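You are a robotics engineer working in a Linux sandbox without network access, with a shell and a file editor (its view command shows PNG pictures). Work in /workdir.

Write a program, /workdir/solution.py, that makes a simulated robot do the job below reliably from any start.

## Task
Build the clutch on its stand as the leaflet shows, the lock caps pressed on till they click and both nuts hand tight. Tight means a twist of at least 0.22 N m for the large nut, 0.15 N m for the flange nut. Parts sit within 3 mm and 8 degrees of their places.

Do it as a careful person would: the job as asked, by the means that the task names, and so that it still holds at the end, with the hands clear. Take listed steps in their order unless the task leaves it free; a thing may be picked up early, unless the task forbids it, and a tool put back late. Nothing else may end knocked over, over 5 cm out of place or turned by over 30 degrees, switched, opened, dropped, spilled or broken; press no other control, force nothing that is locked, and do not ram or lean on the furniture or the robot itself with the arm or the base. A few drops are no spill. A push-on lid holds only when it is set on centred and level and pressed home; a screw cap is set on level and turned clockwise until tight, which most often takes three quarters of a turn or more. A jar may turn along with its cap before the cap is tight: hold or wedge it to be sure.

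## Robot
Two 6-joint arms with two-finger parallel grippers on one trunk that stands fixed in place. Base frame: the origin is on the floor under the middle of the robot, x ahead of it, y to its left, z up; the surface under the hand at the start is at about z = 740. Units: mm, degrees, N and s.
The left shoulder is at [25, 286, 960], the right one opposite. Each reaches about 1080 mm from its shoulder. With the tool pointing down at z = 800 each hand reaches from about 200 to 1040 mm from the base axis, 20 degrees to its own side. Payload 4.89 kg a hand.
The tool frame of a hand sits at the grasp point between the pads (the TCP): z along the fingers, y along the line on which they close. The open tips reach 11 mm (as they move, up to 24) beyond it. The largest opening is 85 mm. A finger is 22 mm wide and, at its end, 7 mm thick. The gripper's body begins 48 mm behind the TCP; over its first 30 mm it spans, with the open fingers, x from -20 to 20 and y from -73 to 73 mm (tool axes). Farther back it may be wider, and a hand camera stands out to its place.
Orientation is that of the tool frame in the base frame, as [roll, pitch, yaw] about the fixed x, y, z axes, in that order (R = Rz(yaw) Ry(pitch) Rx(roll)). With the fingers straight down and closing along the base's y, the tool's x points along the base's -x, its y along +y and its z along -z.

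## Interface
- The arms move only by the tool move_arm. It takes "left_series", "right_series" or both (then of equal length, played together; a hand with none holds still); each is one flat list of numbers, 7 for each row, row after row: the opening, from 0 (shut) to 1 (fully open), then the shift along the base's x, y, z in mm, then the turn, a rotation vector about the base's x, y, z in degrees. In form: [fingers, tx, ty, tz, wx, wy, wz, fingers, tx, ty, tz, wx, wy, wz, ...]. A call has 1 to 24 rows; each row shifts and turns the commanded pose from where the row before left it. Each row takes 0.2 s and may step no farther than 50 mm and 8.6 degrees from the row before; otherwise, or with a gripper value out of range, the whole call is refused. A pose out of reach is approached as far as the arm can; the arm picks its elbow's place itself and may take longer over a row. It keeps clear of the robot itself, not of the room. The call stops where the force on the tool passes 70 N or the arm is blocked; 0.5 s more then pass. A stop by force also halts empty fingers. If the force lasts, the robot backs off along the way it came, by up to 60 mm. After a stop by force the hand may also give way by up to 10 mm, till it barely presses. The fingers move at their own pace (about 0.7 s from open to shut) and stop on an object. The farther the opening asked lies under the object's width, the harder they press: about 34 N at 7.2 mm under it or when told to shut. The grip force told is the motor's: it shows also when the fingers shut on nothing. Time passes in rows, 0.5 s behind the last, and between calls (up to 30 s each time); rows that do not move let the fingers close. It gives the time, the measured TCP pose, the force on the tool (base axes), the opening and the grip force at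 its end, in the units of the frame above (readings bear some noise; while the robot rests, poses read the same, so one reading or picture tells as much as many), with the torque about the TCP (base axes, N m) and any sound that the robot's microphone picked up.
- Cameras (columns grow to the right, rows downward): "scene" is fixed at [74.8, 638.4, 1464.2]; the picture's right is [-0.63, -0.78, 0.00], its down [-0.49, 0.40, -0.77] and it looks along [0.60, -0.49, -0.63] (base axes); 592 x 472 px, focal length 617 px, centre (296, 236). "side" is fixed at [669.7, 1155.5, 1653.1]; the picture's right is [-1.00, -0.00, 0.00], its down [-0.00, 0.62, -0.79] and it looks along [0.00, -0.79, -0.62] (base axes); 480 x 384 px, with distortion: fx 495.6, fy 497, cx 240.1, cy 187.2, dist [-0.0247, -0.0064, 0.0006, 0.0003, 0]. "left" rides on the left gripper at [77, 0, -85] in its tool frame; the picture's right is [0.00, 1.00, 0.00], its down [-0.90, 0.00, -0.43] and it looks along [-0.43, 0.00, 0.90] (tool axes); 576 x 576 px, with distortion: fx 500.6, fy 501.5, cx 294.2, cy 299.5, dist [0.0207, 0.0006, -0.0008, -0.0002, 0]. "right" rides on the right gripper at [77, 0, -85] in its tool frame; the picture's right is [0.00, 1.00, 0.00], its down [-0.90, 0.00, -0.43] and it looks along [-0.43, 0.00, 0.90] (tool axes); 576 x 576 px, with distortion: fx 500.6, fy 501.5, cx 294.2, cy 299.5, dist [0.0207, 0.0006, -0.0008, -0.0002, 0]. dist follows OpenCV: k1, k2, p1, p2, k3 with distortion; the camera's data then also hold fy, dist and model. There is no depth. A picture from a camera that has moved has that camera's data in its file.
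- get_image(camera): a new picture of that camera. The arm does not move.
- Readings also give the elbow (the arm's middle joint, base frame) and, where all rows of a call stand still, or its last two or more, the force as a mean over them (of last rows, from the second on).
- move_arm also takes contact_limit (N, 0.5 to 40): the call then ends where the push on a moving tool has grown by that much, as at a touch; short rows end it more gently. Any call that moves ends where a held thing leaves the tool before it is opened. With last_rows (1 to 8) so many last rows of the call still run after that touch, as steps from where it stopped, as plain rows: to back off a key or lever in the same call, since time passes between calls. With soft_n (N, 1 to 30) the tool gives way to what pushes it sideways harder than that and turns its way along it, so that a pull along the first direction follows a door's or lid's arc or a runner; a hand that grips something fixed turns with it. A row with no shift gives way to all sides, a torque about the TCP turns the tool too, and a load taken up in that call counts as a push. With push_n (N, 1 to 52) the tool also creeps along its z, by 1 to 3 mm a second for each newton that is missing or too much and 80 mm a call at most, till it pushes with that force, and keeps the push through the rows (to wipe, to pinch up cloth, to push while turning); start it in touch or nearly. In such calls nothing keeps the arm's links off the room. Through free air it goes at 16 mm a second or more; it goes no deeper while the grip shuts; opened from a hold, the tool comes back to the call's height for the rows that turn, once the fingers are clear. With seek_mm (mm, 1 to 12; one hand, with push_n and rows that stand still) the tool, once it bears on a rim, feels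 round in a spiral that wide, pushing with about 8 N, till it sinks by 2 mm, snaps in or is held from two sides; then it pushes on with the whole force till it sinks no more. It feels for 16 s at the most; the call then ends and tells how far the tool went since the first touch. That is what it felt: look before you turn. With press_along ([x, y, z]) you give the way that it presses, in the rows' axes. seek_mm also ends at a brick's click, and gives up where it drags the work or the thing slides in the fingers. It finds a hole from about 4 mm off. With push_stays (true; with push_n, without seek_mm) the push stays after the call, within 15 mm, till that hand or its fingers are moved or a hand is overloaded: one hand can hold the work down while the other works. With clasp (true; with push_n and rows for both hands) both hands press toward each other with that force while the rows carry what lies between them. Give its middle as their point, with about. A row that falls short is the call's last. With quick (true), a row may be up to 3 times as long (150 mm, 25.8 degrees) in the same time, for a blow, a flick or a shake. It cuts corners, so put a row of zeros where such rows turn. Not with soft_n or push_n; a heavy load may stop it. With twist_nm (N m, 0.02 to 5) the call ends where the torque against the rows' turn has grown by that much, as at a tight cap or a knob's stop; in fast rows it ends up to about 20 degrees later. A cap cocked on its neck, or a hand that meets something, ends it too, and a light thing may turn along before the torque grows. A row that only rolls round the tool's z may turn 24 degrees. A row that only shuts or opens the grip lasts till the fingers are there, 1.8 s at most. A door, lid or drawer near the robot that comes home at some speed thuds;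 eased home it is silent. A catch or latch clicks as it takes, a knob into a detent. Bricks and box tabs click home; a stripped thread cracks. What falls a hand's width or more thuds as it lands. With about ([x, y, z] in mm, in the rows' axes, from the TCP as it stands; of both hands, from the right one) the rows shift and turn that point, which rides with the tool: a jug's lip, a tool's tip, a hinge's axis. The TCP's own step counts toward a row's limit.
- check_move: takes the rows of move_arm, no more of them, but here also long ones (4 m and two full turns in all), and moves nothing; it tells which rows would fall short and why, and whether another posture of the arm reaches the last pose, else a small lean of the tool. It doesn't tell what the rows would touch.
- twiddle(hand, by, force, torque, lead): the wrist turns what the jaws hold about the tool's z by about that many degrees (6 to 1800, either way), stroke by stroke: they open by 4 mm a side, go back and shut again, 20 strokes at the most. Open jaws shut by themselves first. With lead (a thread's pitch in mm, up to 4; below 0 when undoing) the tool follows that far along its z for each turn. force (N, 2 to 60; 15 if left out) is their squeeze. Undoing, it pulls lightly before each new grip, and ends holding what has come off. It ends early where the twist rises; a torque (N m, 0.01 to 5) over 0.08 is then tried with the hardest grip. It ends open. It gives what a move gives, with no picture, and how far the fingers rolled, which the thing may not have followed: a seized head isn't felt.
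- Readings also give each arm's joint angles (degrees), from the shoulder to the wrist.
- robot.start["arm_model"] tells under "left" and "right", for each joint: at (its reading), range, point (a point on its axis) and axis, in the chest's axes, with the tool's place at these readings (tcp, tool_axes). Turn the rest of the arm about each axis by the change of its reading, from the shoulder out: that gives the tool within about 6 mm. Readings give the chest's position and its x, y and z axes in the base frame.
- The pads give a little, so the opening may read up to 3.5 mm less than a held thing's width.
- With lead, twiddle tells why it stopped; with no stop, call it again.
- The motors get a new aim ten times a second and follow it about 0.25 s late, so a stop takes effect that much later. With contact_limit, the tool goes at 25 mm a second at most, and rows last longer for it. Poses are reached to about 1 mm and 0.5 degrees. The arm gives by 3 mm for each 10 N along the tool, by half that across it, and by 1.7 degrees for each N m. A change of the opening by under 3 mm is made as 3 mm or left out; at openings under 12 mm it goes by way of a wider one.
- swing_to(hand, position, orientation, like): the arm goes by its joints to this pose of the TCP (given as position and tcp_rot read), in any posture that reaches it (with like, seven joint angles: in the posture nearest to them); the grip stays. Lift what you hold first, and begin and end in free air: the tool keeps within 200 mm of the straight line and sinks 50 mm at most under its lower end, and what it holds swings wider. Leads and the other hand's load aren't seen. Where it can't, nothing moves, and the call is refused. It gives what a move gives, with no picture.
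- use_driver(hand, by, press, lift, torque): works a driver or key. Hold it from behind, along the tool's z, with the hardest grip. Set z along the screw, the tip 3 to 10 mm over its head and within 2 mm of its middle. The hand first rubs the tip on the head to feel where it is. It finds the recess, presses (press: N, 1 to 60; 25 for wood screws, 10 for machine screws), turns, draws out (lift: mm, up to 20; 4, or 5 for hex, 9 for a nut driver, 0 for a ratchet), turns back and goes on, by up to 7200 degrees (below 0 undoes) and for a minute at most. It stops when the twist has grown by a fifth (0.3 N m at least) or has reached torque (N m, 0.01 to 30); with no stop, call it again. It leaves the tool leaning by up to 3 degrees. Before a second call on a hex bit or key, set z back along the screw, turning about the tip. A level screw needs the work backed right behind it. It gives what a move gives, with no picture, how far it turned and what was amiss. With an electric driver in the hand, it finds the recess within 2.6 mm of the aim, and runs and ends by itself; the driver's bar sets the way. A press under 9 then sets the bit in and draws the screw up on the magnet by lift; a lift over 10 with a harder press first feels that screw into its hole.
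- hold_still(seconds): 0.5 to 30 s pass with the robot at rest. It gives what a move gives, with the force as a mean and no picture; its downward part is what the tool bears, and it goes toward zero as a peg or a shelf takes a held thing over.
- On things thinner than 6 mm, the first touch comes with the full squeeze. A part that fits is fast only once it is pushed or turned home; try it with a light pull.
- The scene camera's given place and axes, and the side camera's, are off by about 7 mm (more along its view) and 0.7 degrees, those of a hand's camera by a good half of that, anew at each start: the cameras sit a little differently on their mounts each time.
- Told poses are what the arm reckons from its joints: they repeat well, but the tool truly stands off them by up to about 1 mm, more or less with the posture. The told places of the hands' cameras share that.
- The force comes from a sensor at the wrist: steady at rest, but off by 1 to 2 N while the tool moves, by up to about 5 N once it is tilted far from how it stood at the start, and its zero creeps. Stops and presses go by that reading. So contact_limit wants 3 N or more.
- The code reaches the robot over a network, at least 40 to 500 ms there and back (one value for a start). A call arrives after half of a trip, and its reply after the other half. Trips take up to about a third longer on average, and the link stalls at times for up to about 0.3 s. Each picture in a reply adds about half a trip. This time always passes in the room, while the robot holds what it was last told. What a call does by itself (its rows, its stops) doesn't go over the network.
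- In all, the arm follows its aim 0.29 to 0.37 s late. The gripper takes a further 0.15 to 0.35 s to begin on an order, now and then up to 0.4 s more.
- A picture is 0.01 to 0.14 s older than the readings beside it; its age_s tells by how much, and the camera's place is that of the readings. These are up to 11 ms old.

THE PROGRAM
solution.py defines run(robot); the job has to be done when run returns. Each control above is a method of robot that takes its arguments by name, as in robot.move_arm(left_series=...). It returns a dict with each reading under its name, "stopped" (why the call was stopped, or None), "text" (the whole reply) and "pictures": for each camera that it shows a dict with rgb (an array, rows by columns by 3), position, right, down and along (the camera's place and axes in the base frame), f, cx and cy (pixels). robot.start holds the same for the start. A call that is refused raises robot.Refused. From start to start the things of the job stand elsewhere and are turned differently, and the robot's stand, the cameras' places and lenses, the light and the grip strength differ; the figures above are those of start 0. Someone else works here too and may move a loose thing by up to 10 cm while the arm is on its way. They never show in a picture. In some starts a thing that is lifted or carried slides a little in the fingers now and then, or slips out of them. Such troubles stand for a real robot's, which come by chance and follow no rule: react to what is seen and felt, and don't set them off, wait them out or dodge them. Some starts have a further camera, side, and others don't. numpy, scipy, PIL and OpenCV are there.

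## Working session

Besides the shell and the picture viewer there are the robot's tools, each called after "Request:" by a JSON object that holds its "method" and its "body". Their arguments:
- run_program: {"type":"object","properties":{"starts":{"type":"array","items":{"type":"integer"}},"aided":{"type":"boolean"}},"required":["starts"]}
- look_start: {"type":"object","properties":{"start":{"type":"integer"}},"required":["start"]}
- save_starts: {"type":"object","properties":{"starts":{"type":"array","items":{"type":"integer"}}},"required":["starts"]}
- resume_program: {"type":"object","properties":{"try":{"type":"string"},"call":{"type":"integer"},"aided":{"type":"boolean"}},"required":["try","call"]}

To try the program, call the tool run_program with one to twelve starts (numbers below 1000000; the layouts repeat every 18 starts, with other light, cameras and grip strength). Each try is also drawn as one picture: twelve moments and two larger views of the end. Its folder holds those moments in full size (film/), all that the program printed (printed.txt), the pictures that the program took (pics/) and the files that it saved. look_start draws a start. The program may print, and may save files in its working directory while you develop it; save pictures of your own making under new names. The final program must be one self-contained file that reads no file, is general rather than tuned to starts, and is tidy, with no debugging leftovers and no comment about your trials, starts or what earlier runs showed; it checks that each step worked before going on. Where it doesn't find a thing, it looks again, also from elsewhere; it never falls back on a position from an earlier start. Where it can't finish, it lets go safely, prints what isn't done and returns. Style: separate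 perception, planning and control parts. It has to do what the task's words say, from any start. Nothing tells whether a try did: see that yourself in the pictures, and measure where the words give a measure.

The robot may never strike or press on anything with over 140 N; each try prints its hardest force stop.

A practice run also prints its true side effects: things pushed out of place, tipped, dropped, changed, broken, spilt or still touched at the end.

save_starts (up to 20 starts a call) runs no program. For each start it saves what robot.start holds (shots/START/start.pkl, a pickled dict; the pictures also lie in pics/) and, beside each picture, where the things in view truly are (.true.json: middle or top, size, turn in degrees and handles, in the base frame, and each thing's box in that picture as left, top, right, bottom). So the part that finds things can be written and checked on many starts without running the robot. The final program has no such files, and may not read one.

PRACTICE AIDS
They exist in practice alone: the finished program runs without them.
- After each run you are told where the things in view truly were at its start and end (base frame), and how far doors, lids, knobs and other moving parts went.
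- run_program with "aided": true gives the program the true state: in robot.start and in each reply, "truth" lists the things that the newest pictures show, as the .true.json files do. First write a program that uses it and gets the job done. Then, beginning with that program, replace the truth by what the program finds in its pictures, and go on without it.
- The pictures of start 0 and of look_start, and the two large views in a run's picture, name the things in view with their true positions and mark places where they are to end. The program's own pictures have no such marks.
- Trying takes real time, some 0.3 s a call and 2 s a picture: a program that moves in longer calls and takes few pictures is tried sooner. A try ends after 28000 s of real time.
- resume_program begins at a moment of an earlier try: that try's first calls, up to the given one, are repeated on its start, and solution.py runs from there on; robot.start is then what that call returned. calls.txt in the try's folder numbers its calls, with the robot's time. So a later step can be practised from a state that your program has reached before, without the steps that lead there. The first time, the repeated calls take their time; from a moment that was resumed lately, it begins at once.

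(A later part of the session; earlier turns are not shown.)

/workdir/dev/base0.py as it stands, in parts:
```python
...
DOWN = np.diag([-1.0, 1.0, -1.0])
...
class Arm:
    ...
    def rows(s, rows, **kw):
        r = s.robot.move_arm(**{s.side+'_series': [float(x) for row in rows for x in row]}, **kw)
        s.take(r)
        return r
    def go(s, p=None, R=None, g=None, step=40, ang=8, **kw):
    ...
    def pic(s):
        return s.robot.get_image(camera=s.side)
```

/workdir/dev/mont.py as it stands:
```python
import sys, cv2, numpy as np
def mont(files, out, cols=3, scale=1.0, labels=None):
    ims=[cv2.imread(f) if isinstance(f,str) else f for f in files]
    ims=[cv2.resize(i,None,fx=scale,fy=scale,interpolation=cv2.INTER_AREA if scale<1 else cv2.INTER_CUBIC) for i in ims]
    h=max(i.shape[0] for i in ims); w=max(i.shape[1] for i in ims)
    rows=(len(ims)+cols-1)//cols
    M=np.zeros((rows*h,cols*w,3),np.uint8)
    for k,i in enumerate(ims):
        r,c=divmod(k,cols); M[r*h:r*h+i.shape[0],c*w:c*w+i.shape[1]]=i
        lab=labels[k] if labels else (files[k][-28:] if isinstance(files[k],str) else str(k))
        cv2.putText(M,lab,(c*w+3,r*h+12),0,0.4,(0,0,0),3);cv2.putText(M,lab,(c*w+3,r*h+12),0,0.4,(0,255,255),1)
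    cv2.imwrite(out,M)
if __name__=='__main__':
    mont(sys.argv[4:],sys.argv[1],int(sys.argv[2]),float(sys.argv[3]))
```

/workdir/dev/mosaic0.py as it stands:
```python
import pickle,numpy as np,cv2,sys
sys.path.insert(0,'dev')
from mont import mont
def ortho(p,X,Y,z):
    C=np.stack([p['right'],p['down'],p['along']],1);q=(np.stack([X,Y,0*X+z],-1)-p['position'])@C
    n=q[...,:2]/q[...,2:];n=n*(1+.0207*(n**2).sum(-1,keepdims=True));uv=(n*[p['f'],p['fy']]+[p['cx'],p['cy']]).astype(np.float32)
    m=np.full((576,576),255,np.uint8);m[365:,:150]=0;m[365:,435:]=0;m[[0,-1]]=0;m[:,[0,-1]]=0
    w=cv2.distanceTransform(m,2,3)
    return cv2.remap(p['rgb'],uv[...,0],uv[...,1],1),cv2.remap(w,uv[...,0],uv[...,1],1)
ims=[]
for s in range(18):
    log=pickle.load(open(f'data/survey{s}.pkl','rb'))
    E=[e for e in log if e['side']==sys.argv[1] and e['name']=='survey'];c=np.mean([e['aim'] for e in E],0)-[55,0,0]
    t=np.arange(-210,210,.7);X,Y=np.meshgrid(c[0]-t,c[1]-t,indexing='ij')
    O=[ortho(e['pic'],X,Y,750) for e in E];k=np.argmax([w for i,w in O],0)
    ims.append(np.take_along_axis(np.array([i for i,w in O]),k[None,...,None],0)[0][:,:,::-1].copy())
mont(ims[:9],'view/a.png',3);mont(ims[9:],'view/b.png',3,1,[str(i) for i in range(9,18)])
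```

View /workdir/view/a.png

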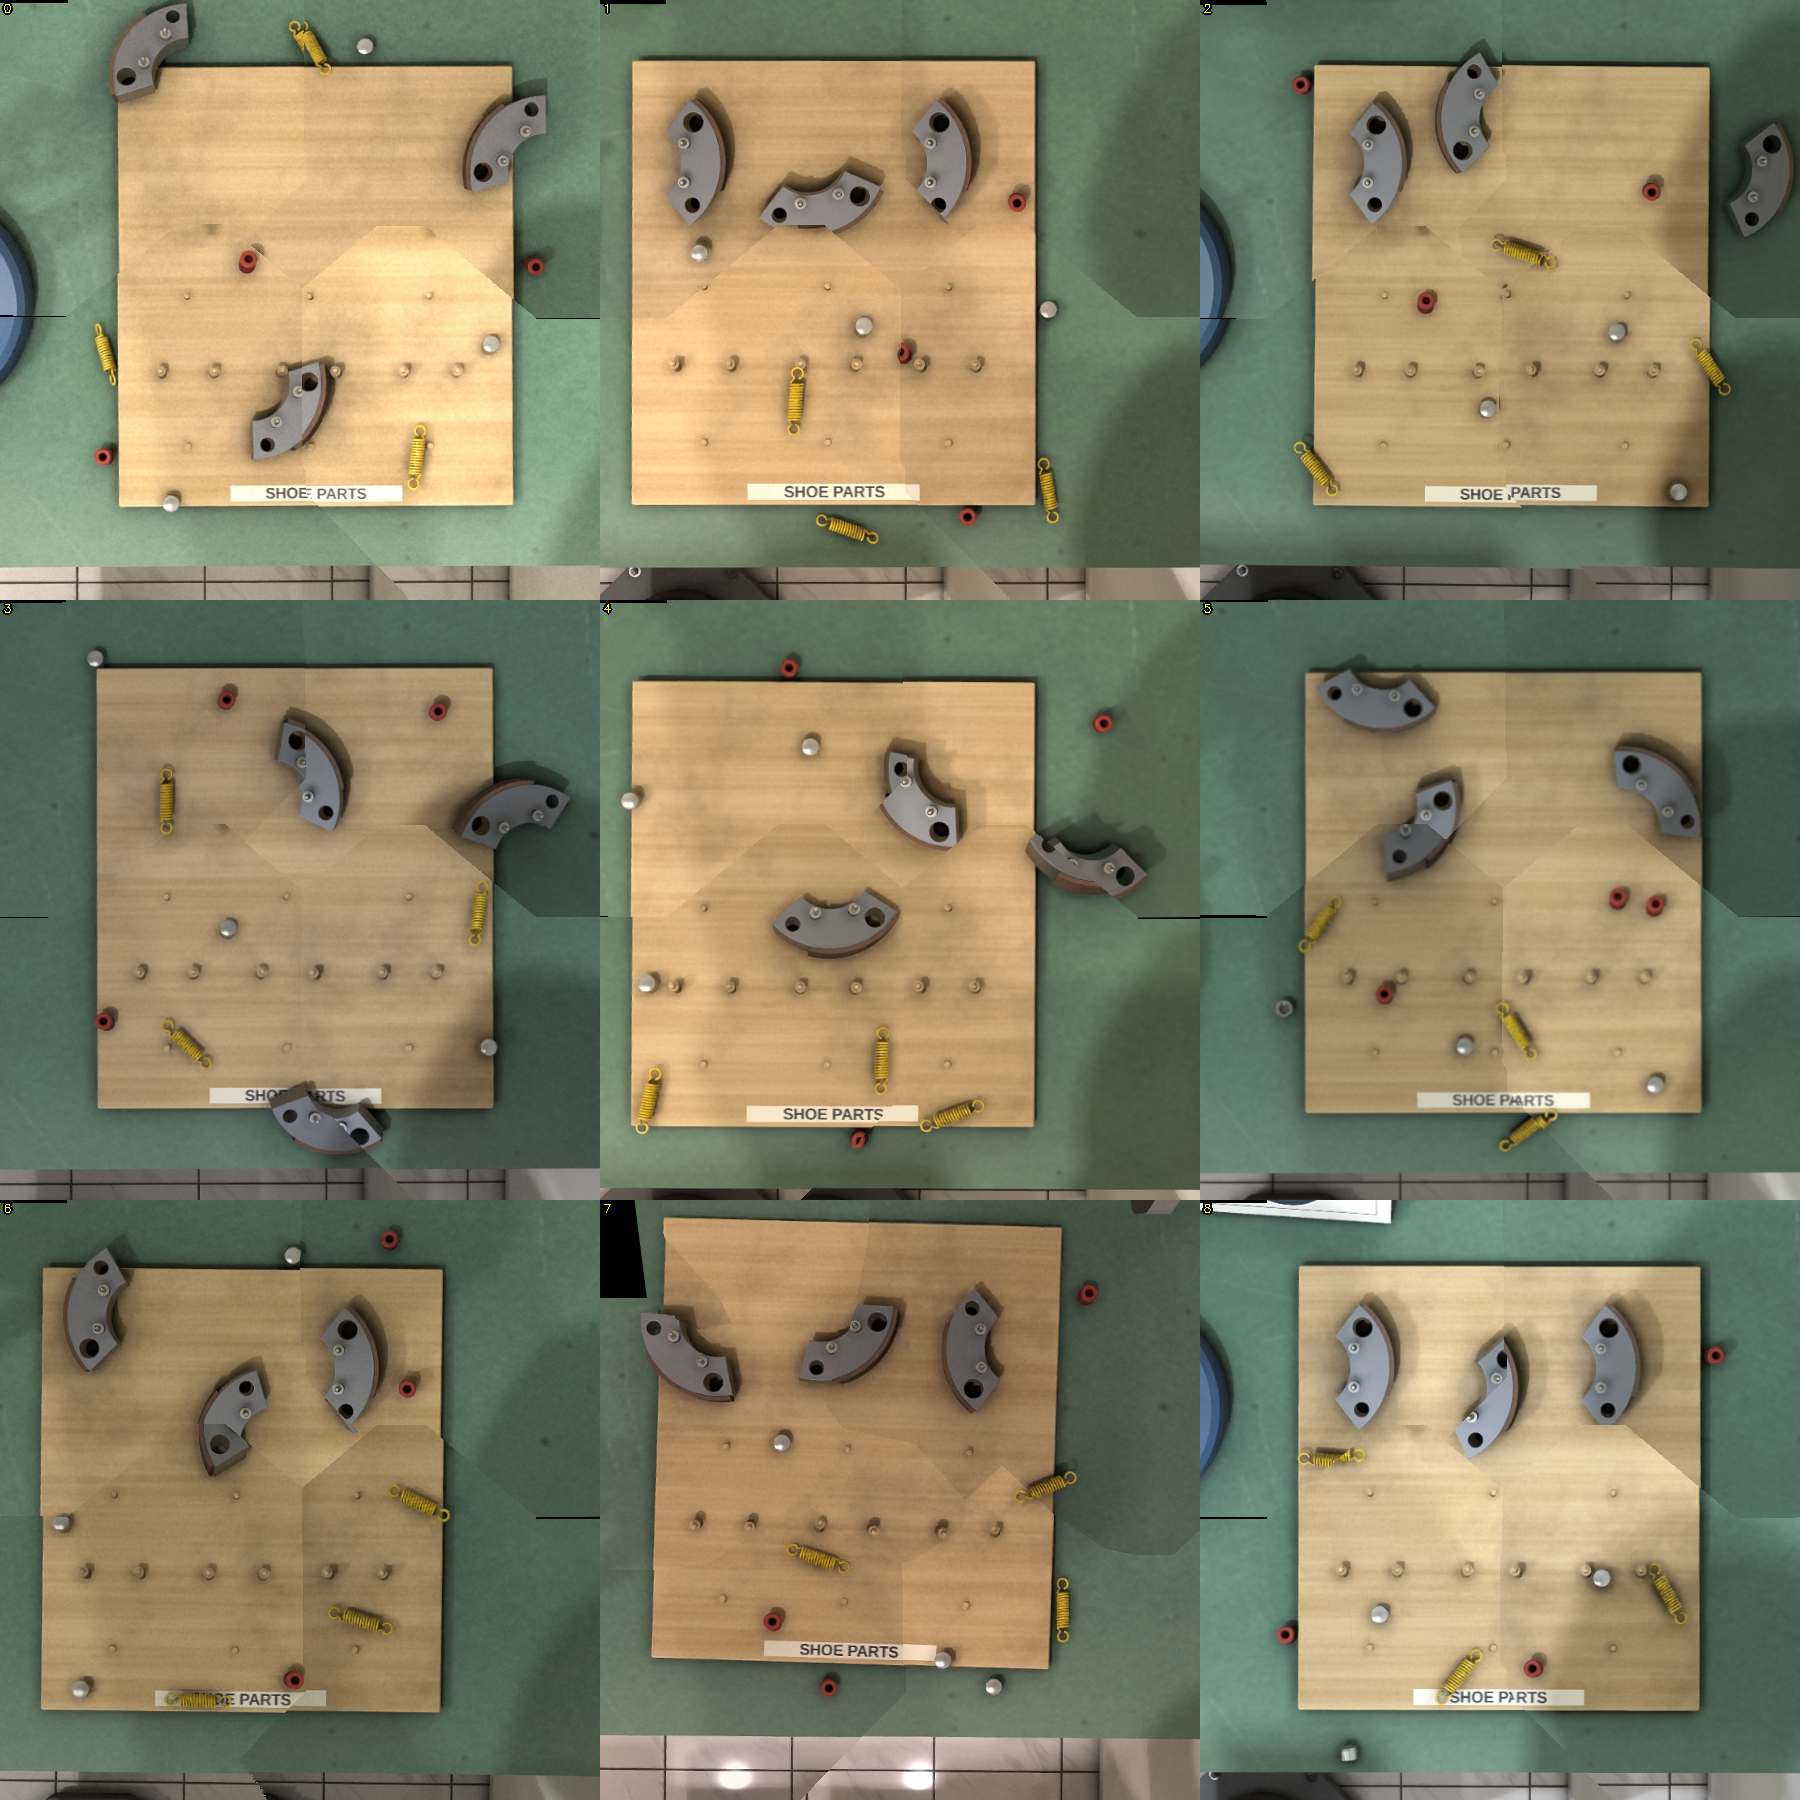

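View /workdir/view/b.png

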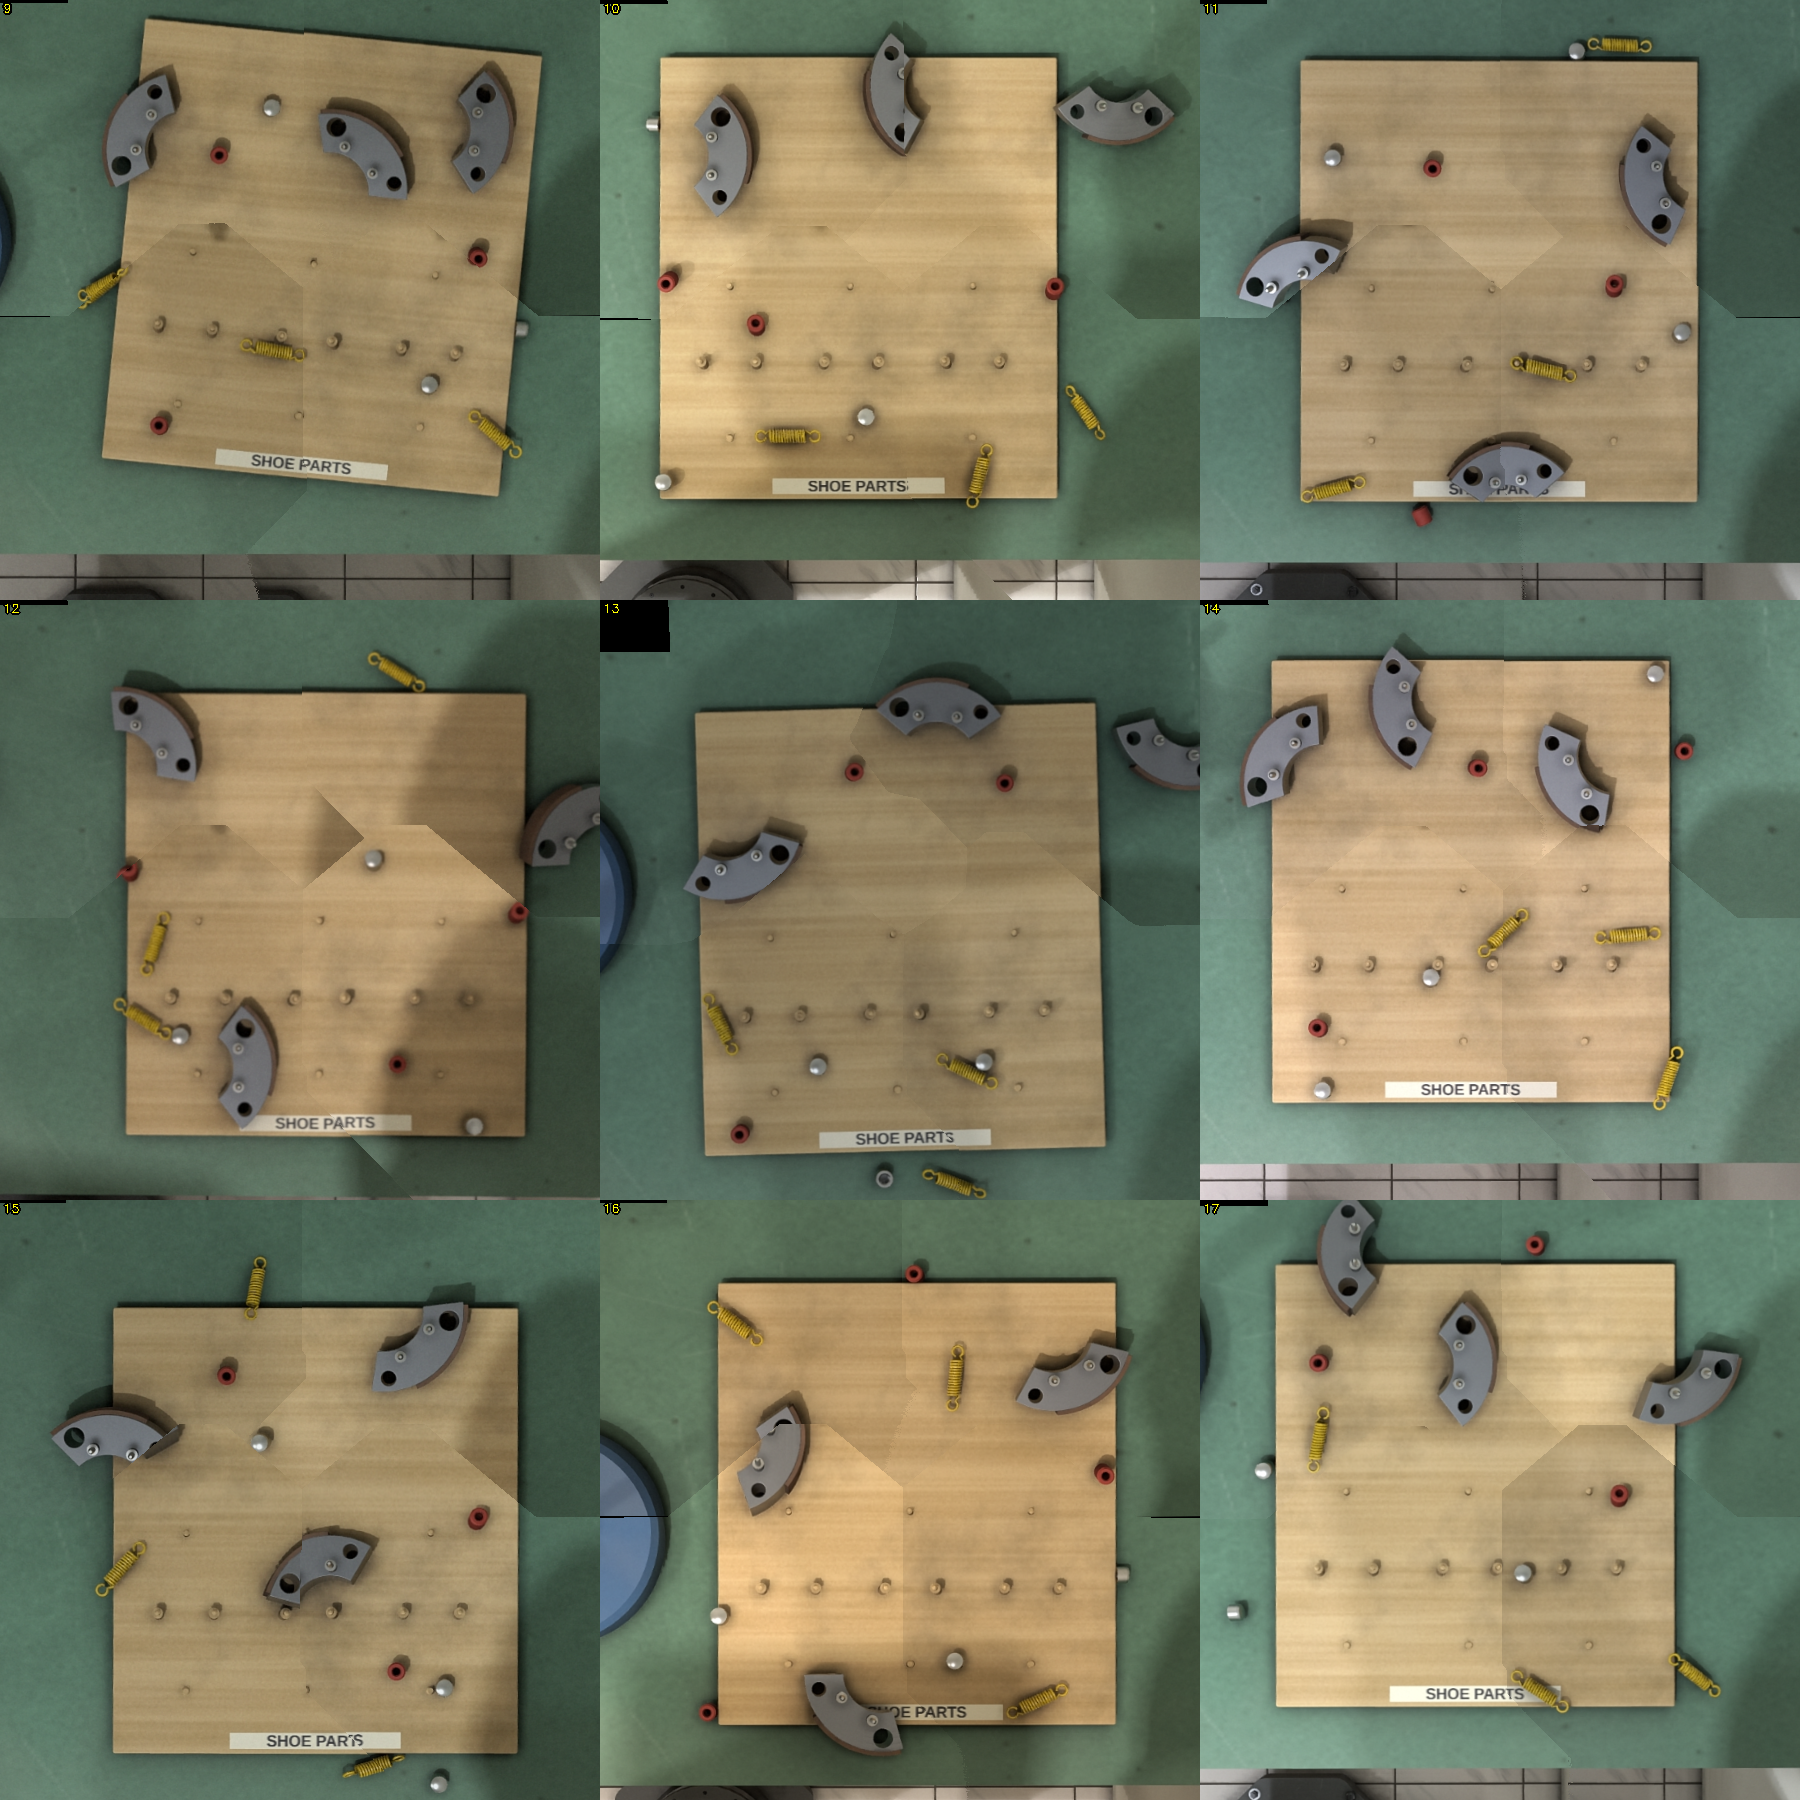

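```bash
cd /workdir
python3 dev/mosaic0.py left && python3 -c "
import cv2,numpy as np
a=np.hstack([cv2.imread('view/a.png'),cv2.imread('view/b.png')]);cv2.imwrite('view/a.png',cv2.resize(a,None,fx=.55,fy=.55,interpolation=cv2.INTER_AREA))"
```

```text
(no output)
```

View /workdir/view/a.png

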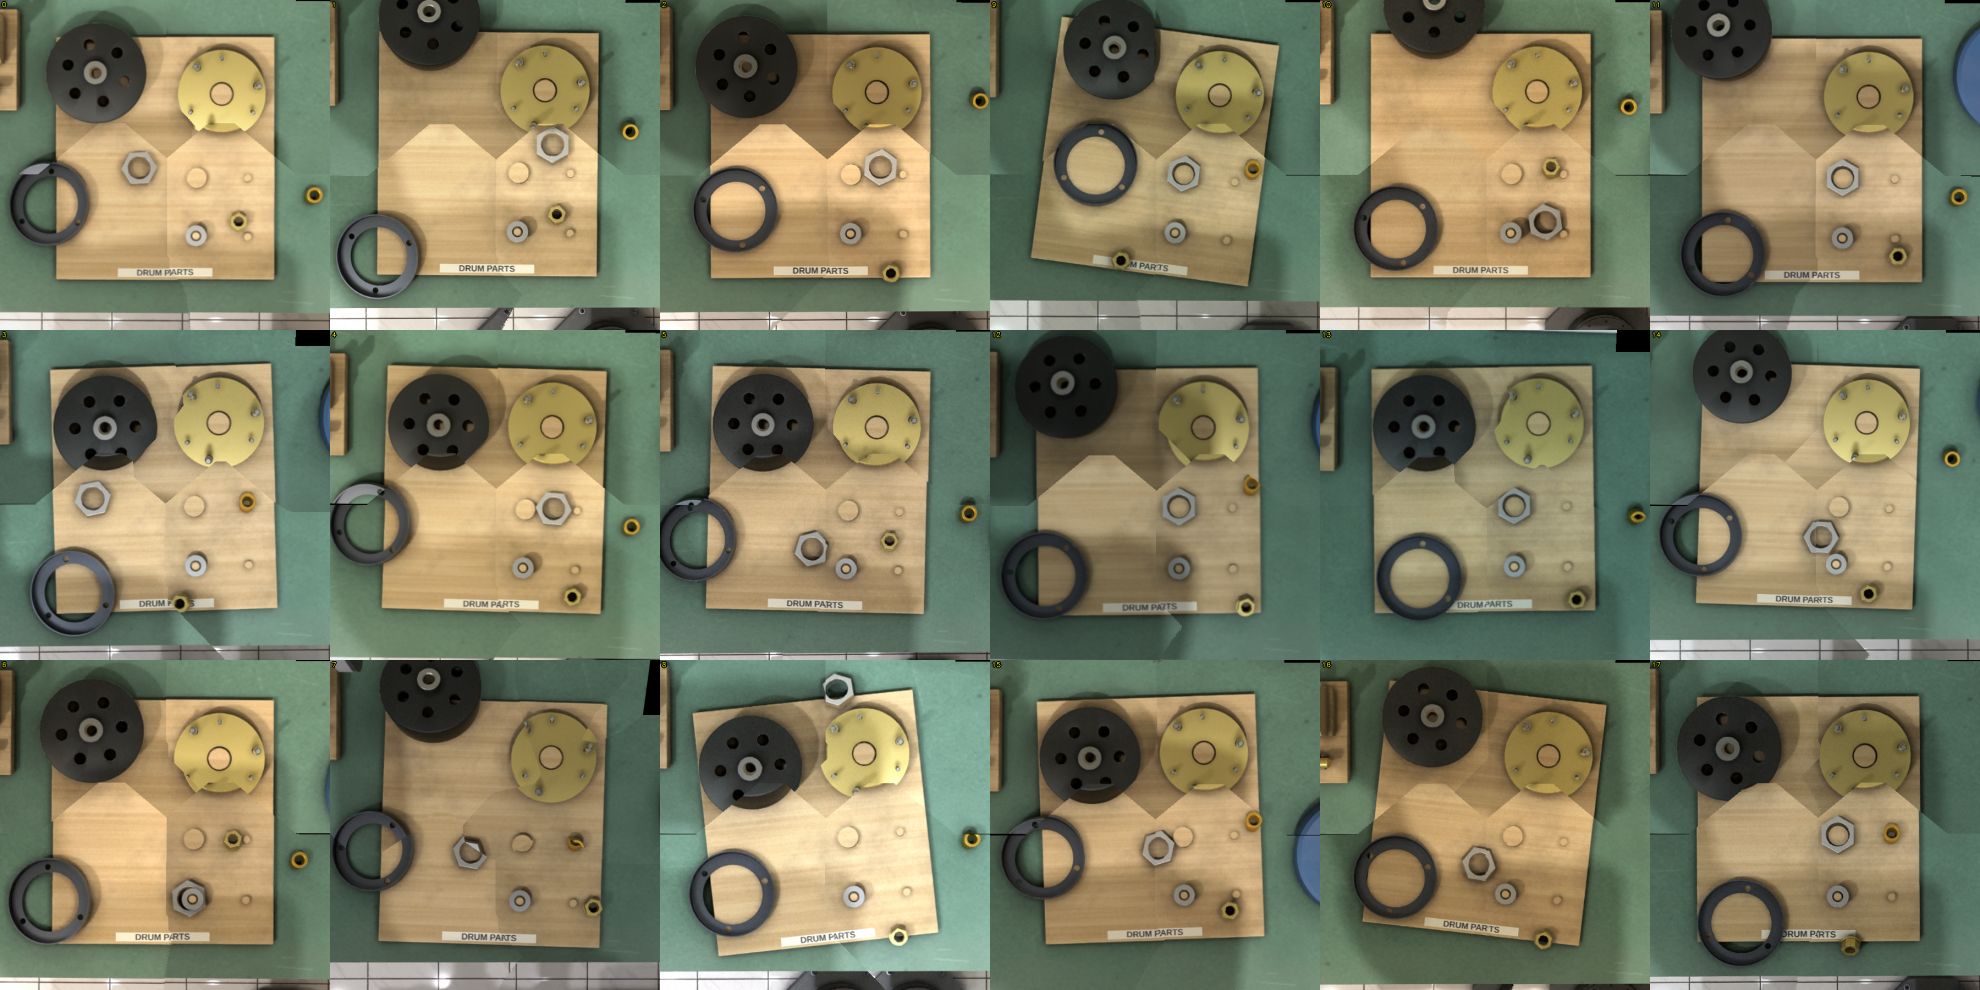

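```bash
cd /workdir
cat dev/base0.py > solution.py; cat >> solution.py <<'E'
np.set_printoptions(precision=2,suppress=True,linewidth=200)
def extra(r): return {k:v for k,v in r.items() if not k.startswith(('left','right','chest')) and k not in('text','truth','pictures')}
def run(robot):
    A=Arm(robot,'right')
    A.go([600,-60,800],DOWN,g=0);print('arr',A.mp)
    for i in range(2): A.rows([[0]*7]);print('still',A.mp)
    for ax in (0,1,2):
        o=[]
        for d in (.1,.1,.2,.2,.5,-.1,-.2,-.2,-.5,1,-1):
            p=A.mp.copy();row=[0]*7;row[1+ax]=d;A.rows([row]);o.append((A.mp-p)[ax])
        print(ax,np.array(o),A.mp)
    A.p=A.mp.copy();A.go([580,-60,772]);print(A.mp)
    r=A.rows([[0,0,0,-1,0,0,0]]*14,contact_limit=3);print(A.mp,A.F,extra(r))
    for d in (0,-.5,-.5,-.5,-1,-1,0,1,1,1,1):
        A.rows([[0,0,0,d,0,0,0],[0]*7,[0]*7]);print(d,A.mp,A.F)
    A.rows([[0,0,0,5,0,0,0]]);print(A.mp,A.F)
    r=A.rows([[0]*7]*8,push_n=5);print(A.mp,A.F,extra(r))
    r=A.rows([[0]*7]*3);print(A.mp,A.F)
    A.p=A.mp.copy();A.go([580,-60,860])
    for h in (3,8,13,18,23,28,33,38,43,48,55):
        A.p=A.mp.copy();A.go([687.5,-1.6-52,832.5-h+24.2]);A.go([687.5,-1.6-min(50,17+h*.6),832.5-h+24.2])
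        r=A.rows([[0,0,1.5,0,0,0,0]]*20,contact_limit=3);print(h,round(-1.6-6-A.mp[1],1),A.F)
        A.rows([[0,0,-5,0,0,0,0]])
    A.p=A.mp.copy();A.go([687,-60,880]);A.go([717,-233,880],g=20);A.go([717,-233,753+24.3])
    for g in (15,12,11,10,8,6,0,9,12,13,14,15,18):
        A.go(g=g);print(g,A.w,A.r['right_finger_force'],end=' | ')
E
```

```text
(no output)
```

Request:
{"method": "run_program", "body": {"starts": [18], "aided": true}}

```text
start 18: the program ran to its end; ended at 157 s after 113 calls; force stops 0; side effects: none; picture: runs/009_start18/film.png
truly, at the start (base frame, mm): clutch stand middle [687.0, -1.0, 787.0], turned -152.0 degrees; drive plate middle [782.0, 248.0, 777.0], turned -90.0 degrees; clutch drum middle [807.0, 406.0, 771.0], turned -166.0 degrees; retaining ring middle [641.0, 469.0, 753.0], turned 105.0 degrees; brass spacer middle [653.0, 130.0, 747.0], turned 169.0 degrees; thick washer middle [600.0, 280.0, 761.0], turned -90.0 degrees; clutch shoe middle [865.0, -162.0, 760.0], turned 56.0 degrees; rubber damper middle [581.0, -130.0, 746.0], turned 93.0 degrees; clutch spring middle [580.0, -351.0, 753.0], turned 173.0 degrees; clutch shoe middle [610.0, -263.0, 762.0], turned -126.0 degrees; rubber damper middle [717.0, -233.0, 755.0], turned -18.0 degrees; clutch spring middle [869.0, -277.0, 747.0], turned 29.0 degrees; clutch shoe middle [801.0, -409.0, 762.0], turned 53.0 degrees; rubber damper middle [711.0, -435.0, 746.0], turned 107.0 degrees; clutch spring middle [655.0, -131.0, 744.0], turned -164.0 degrees; large nut middle [686.0, 354.0, 754.0], turned -57.0 degrees
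truly, at the end (base frame, mm): clutch stand middle [687.0, -1.0, 787.0], turned -152.0 degrees; drive plate middle [782.0, 248.0, 777.0], turned -90.0 degrees; clutch drum middle [807.0, 406.0, 771.0], turned -166.0 degrees; retaining ring middle [641.0, 469.0, 753.0], turned 105.0 degrees; brass spacer middle [653.0, 130.0, 747.0], turned 169.0 degrees; thick washer middle [600.0, 280.0, 761.0], turned -90.0 degrees; clutch shoe middle [865.0, -162.0, 760.0], turned 56.0 degrees; rubber damper middle [581.0, -130.0, 746.0], turned 93.0 degrees; clutch spring middle [580.0, -351.0, 753.0], turned 173.0 degrees; clutch shoe middle [610.0, -263.0, 762.0], turned -126.0 degrees; rubber damper middle [717.0, -233.0, 755.0], turned -17.0 degrees; clutch spring middle [869.0, -277.0, 747.0], turned 29.0 degrees; clutch shoe middle [801.0, -409.0, 762.0], turned 53.0 degrees; rubber damper middle [711.0, -435.0, 746.0], turned 107.0 degrees; clutch spring middle [655.0, -131.0, 744.0], turned -164.0 degrees; large nut middle [686.0, 354.0, 754.0], turned -57.0 degrees
arr [600.  -59.4 799.5]
still [600.1 -60.  800.4]
still [600.1 -60.  800.3]
0 [ 0.   0.   0.   0.9  0.1  0.   0.   0.  -1.1  0.9 -0.8] [600.1 -59.9 800.4]
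1 [ 0.   0.   0.   0.   1.1  0.   0.   0.  -1.3  1.2 -0.8] [600.1 -59.7 800.5]
2 [ 0.  -0.1  0.1  0.   0.8  0.   0.  -1.   0.   1.1 -0.9] [599.9 -59.7 800.5]
[580.2 -60.  772.1]
[580.1 -60.  763.8] [-0.2  0.6  1.2] {'stopped': "stopped in row 11 (right hand): the force on the tool changed by as much as was asked; the commanded pose now lies on the row's line, as far along as the tool got", 'clock': 43.1, 'stopped in row 11 (right hand)': "the force on the tool changed by as much as was asked; the commanded pose now lies on the row's line, as far along as the tool got"}
0 [580.1 -60.  763.8] [-0.2  0.7  0.3]
-0.5 [580.1 -60.  763.8] [-0.2  0.8  0.4]
-0.5 [580.1 -60.  763.8] [-0.4  0.1  3.4]
-0.5 [580.1 -60.  763.8] [-0.5  0.1  2.8]
-1 [580.1 -60.  763.8] [-1.  -0.2  5. ]
-1 [580.1 -60.  763.8] [-1.5 -0.5  7.7]
0 [580.1 -60.  763.8] [-1.7 -0.6  7.4]
1 [580.1 -60.  763.8] [-1.5 -0.3  7.6]
1 [580.1 -60.  763.8] [-0.9 -0.2  5.6]
1 [580.1 -60.  763.8] [-0.2  0.1  3.3]
1 [580.1 -60.  763.8] [0.2 0.6 0.4]
[580.2 -59.9 768.9] [-0.1  0.1 -0.3]
[580.2 -60.  763.7] [-0.7 -0.4  5.2] {'stopped': None, 'clock': 62.4}
[580.2 -60.  763.7] [-1.  -0.6  5.3]
3 5.2 [ 0.3 -0.8 -0.4]
8 10.6 [ 0.  -1.   0.2]
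13 11.6 [ 0.1 -0.9 -0.1]
18 11.8 [-0.2 -1.   0. ]
23 11.7 [ 0.2 -0.8 -0.3]
28 11.8 [ 0.  -0.9 -0.9]
33 12.4 [ 0.7 -0.9 -1.1]
38 13.1 [ 0.5 -0.7  0.2]
43 20.2 [ 0.  -0.2  0. ]
48 28.3 [ 0.4 -0.2 -0.5]
55 31.4 [-0.2 -0.4 -0.4]
15 14.7 0.1 | 12 12.0 0.0 | 11 11.7 1.2 | 10 11.7 5.5 | 8 11.1 15.8 | 6 11.1 20.3 | 0 11.1 34.9 | 9 11.7 9.6 | 12 12.0 0.0 | 13 12.0 0.1 | 14 14.7 0.1 | 15 14.7 0.0 | 18 18.0 0.2 |
```

```bash
head -8 /workdir/runs/009*/printed.txt
```

```text
arr [600.  -59.4 799.5]
still [600.1 -60.  800.4]
still [600.1 -60.  800.3]
0 [ 0.   0.   0.   0.9  0.1  0.   0.   0.  -1.1  0.9 -0.8] [600.1 -59.9 800.4]
1 [ 0.   0.   0.   0.   1.1  0.   0.   0.  -1.3  1.2 -0.8] [600.1 -59.7 800.5]
2 [ 0.  -0.1  0.1  0.   0.8  0.   0.  -1.   0.   1.1 -0.9] [599.9 -59.7 800.5]
[580.2 -60.  772.1]
[580.1 -60.  763.8] [-0.2  0.6  1.2] {'stopped': "stopped in row 11 (right hand): the force on the tool changed by as much as was asked; the commanded pose now lies on the row's line, as far along as the tool got", 'clock': 43.1, 'stopped in row 11 (right hand)': "the force on the tool changed by as much as was asked; the commanded pose now lies on the row's line, as far along as the tool got"}
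```

```bash
cd /workdir
cat dev/base0.py > solution.py; cat >> solution.py <<'E'
np.set_printoptions(precision=2,suppress=True,linewidth=200)
def run(robot):
    A=Arm(robot,'right');Z=[0]*7
    def rows(r,**k):
        t=time.time();c=A.r['clock'];A.rows(r,**k);return 'real %.1f sim %.1f'%(time.time()-t,A.r['clock']-c)
    A.go([600,-60,880],DOWN,g=0);print(rows([Z]),A.mp)
    print(rows([[0,1.04,1.44,0,0,0,1.04]]*20+[Z]*2),A.mp,A.r['right_tcp_rot'])
    print(rows([[0,-20.8,-28.8,0,0,0,-20.8]]+[Z]*2),A.mp,A.r['right_tcp_rot'])
    p=A.mp.copy();o=[]
    for k in range(8):
        t=rows([[0,.2,-.1,3*(-1)**k,0,0,0],Z]);o.append(A.mp-p)
    print(t);print(np.array(o).T)
    o=[]
    for k in range(6):
        t=rows([[0,-40,-20,10,0,0,8]]*4+[[0,40,20,-10,0,0,-8]]*4+[Z,Z]);o.append(A.mp-p)
    print(t);print(np.array(o).T)
    o=[]
    for k in range(6):
        rows([[0,-40,-20,10,0,0,8]]*4);t=rows([[0,40,20,-10,0,0,-8]]*4+[Z,Z]);o.append(A.mp-p)
    print(t);print(np.array(o).T)
    print(rows([[0,0,0,-1,0,0,0]]*20,contact_limit=3),A.mp-p)
    print(rows([[0,0,0,-20,0,0,0]],contact_limit=3),A.mp-p)
    t=time.time();A.pic();print('pic',time.time()-t)
    t=time.time();r=robot.check_move(right_series=[0,500,0,0,0,0,0]);print('chk',time.time()-t,r['text'])
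E
python3 - <<'E'
import pickle,numpy as np
from scipy.spatial.transform import Rotation as Rot
np.set_printoptions(precision=2,suppress=True,linewidth=200)
for n in range(0,18,3):
    log=pickle.load(open(f'data/survey{n}.pkl','rb'));o=[]
    for s in('left','right'):
        A=[];b=[]
        for e in log:
            if e['side']!=s: continue
            r=e['read'];R=Rot.from_euler('xyz',r[s+'_tcp_rot'],degrees=True).as_matrix()
            A.append(np.c_[R,np.eye(3)]);b.append(e['pic']['position']-r[s+'_position'])
        o.append(np.linalg.lstsq(np.vstack(A),np.concatenate(b),rcond=None)[0])
    print(n,*o)
E
```

```text
0 [ 76.78   0.17 -84.71   0.66  -0.08  -0.26] [ 76.56  -0.04 -84.65   0.04  -0.46  -0.37]
3 [ 76.8    0.12 -85.27   0.16   0.81  -1.  ] [ 76.82  -0.08 -85.62   0.2   -0.03  -1.36]
6 [ 76.8   -0.03 -84.74   0.93  -0.39  -0.38] [ 76.76   0.04 -84.61  -0.1   -0.6   -0.21]
9 [ 76.74   0.07 -84.7    0.03   0.61  -0.2 ] [ 76.78   0.01 -84.82   0.39   0.2   -0.49]
12 [ 76.8    0.06 -84.89  -0.7    0.12  -0.5 ] [ 76.86   0.13 -84.96  -0.1    0.4   -0.65]
15 [ 76.98   0.13 -84.31  -0.62   0.55  -0.05] [ 76.72  -0.02 -85.31  -0.04   0.33  -1.05]
```

Request:
{"method": "run_program", "body": {"starts": [18], "aided": true}}

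```text
start 18: the program crashed; ended at 9 s after 4 calls; force stops 0; side effects: none; picture: runs/010_start18/film.png
truly, at the start (base frame, mm): clutch stand middle [687.0, -1.0, 787.0], turned -152.0 degrees; drive plate middle [782.0, 248.0, 777.0], turned -90.0 degrees; clutch drum middle [807.0, 406.0, 771.0], turned -166.0 degrees; retaining ring middle [641.0, 469.0, 753.0], turned 105.0 degrees; brass spacer middle [653.0, 130.0, 747.0], turned 169.0 degrees; thick washer middle [600.0, 280.0, 761.0], turned -90.0 degrees; clutch shoe middle [865.0, -162.0, 760.0], turned 56.0 degrees; rubber damper middle [581.0, -130.0, 746.0], turned 93.0 degrees; clutch spring middle [580.0, -351.0, 753.0], turned 173.0 degrees; clutch shoe middle [610.0, -263.0, 762.0], turned -126.0 degrees; rubber damper middle [717.0, -233.0, 755.0], turned -18.0 degrees; clutch spring middle [869.0, -277.0, 747.0], turned 29.0 degrees; clutch shoe middle [801.0, -409.0, 762.0], turned 53.0 degrees; rubber damper middle [711.0, -435.0, 746.0], turned 107.0 degrees; clutch spring middle [655.0, -131.0, 744.0], turned -164.0 degrees; large nut middle [686.0, 354.0, 754.0], turned -57.0 degrees
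truly, at the end (base frame, mm): clutch stand middle [687.0, -1.0, 787.0], turned -152.0 degrees; drive plate middle [782.0, 248.0, 777.0], turned -90.0 degrees; clutch drum middle [807.0, 406.0, 771.0], turned -166.0 degrees; retaining ring middle [641.0, 469.0, 753.0], turned 105.0 degrees; brass spacer middle [653.0, 130.0, 747.0], turned 169.0 degrees; thick washer middle [600.0, 280.0, 761.0], turned -90.0 degrees; clutch shoe middle [865.0, -162.0, 760.0], turned 56.0 degrees; rubber damper middle [581.0, -130.0, 746.0], turned 93.0 degrees; clutch spring middle [580.0, -351.0, 753.0], turned 173.0 degrees; clutch shoe middle [610.0, -263.0, 762.0], turned -126.0 degrees; rubber damper middle [717.0, -233.0, 755.0], turned -18.0 degrees; clutch spring middle [869.0, -277.0, 747.0], turned 29.0 degrees; clutch shoe middle [801.0, -409.0, 762.0], turned 53.0 degrees; rubber damper middle [711.0, -435.0, 746.0], turned 107.0 degrees; clutch spring middle [655.0, -131.0, 744.0], turned -164.0 degrees; large nut middle [686.0, 354.0, 754.0], turned -57.0 degrees
real 0.8 sim 1.1 [599.7 -59.9 879.5]
real 3.7 sim 5.2 [619.9 -31.9 879.6] [-180.0, -0.2, -159.2]
Traceback (most recent call last):
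  File "solution.py", line 55, in run
    print(rows([[0,-20.8,-28.8,0,0,0,-20.8]]+[Z]*2),A.mp,A.r['right_tcp_rot'])
          ~~~~^^^^^^^^^^^^^^^^^^^^^^^^^^^^^^^^^^^^^
  File "solution.py", line 52, in rows
    t=time.time();c=A.r['clock'];A.rows(r,**k);return 'real %.1f sim %.1f'%(time.time()-t,A.r['clock']-c)
                                 ~~~~~~^^^^^^^
  File "solution.py", line 24, in rows
    r = s.robot.move_arm(**{s.side+'_series': [float(x) for row in rows for x in row]}, **kw)
Refused: row 1 steps farther than a row can; nothing moved
```

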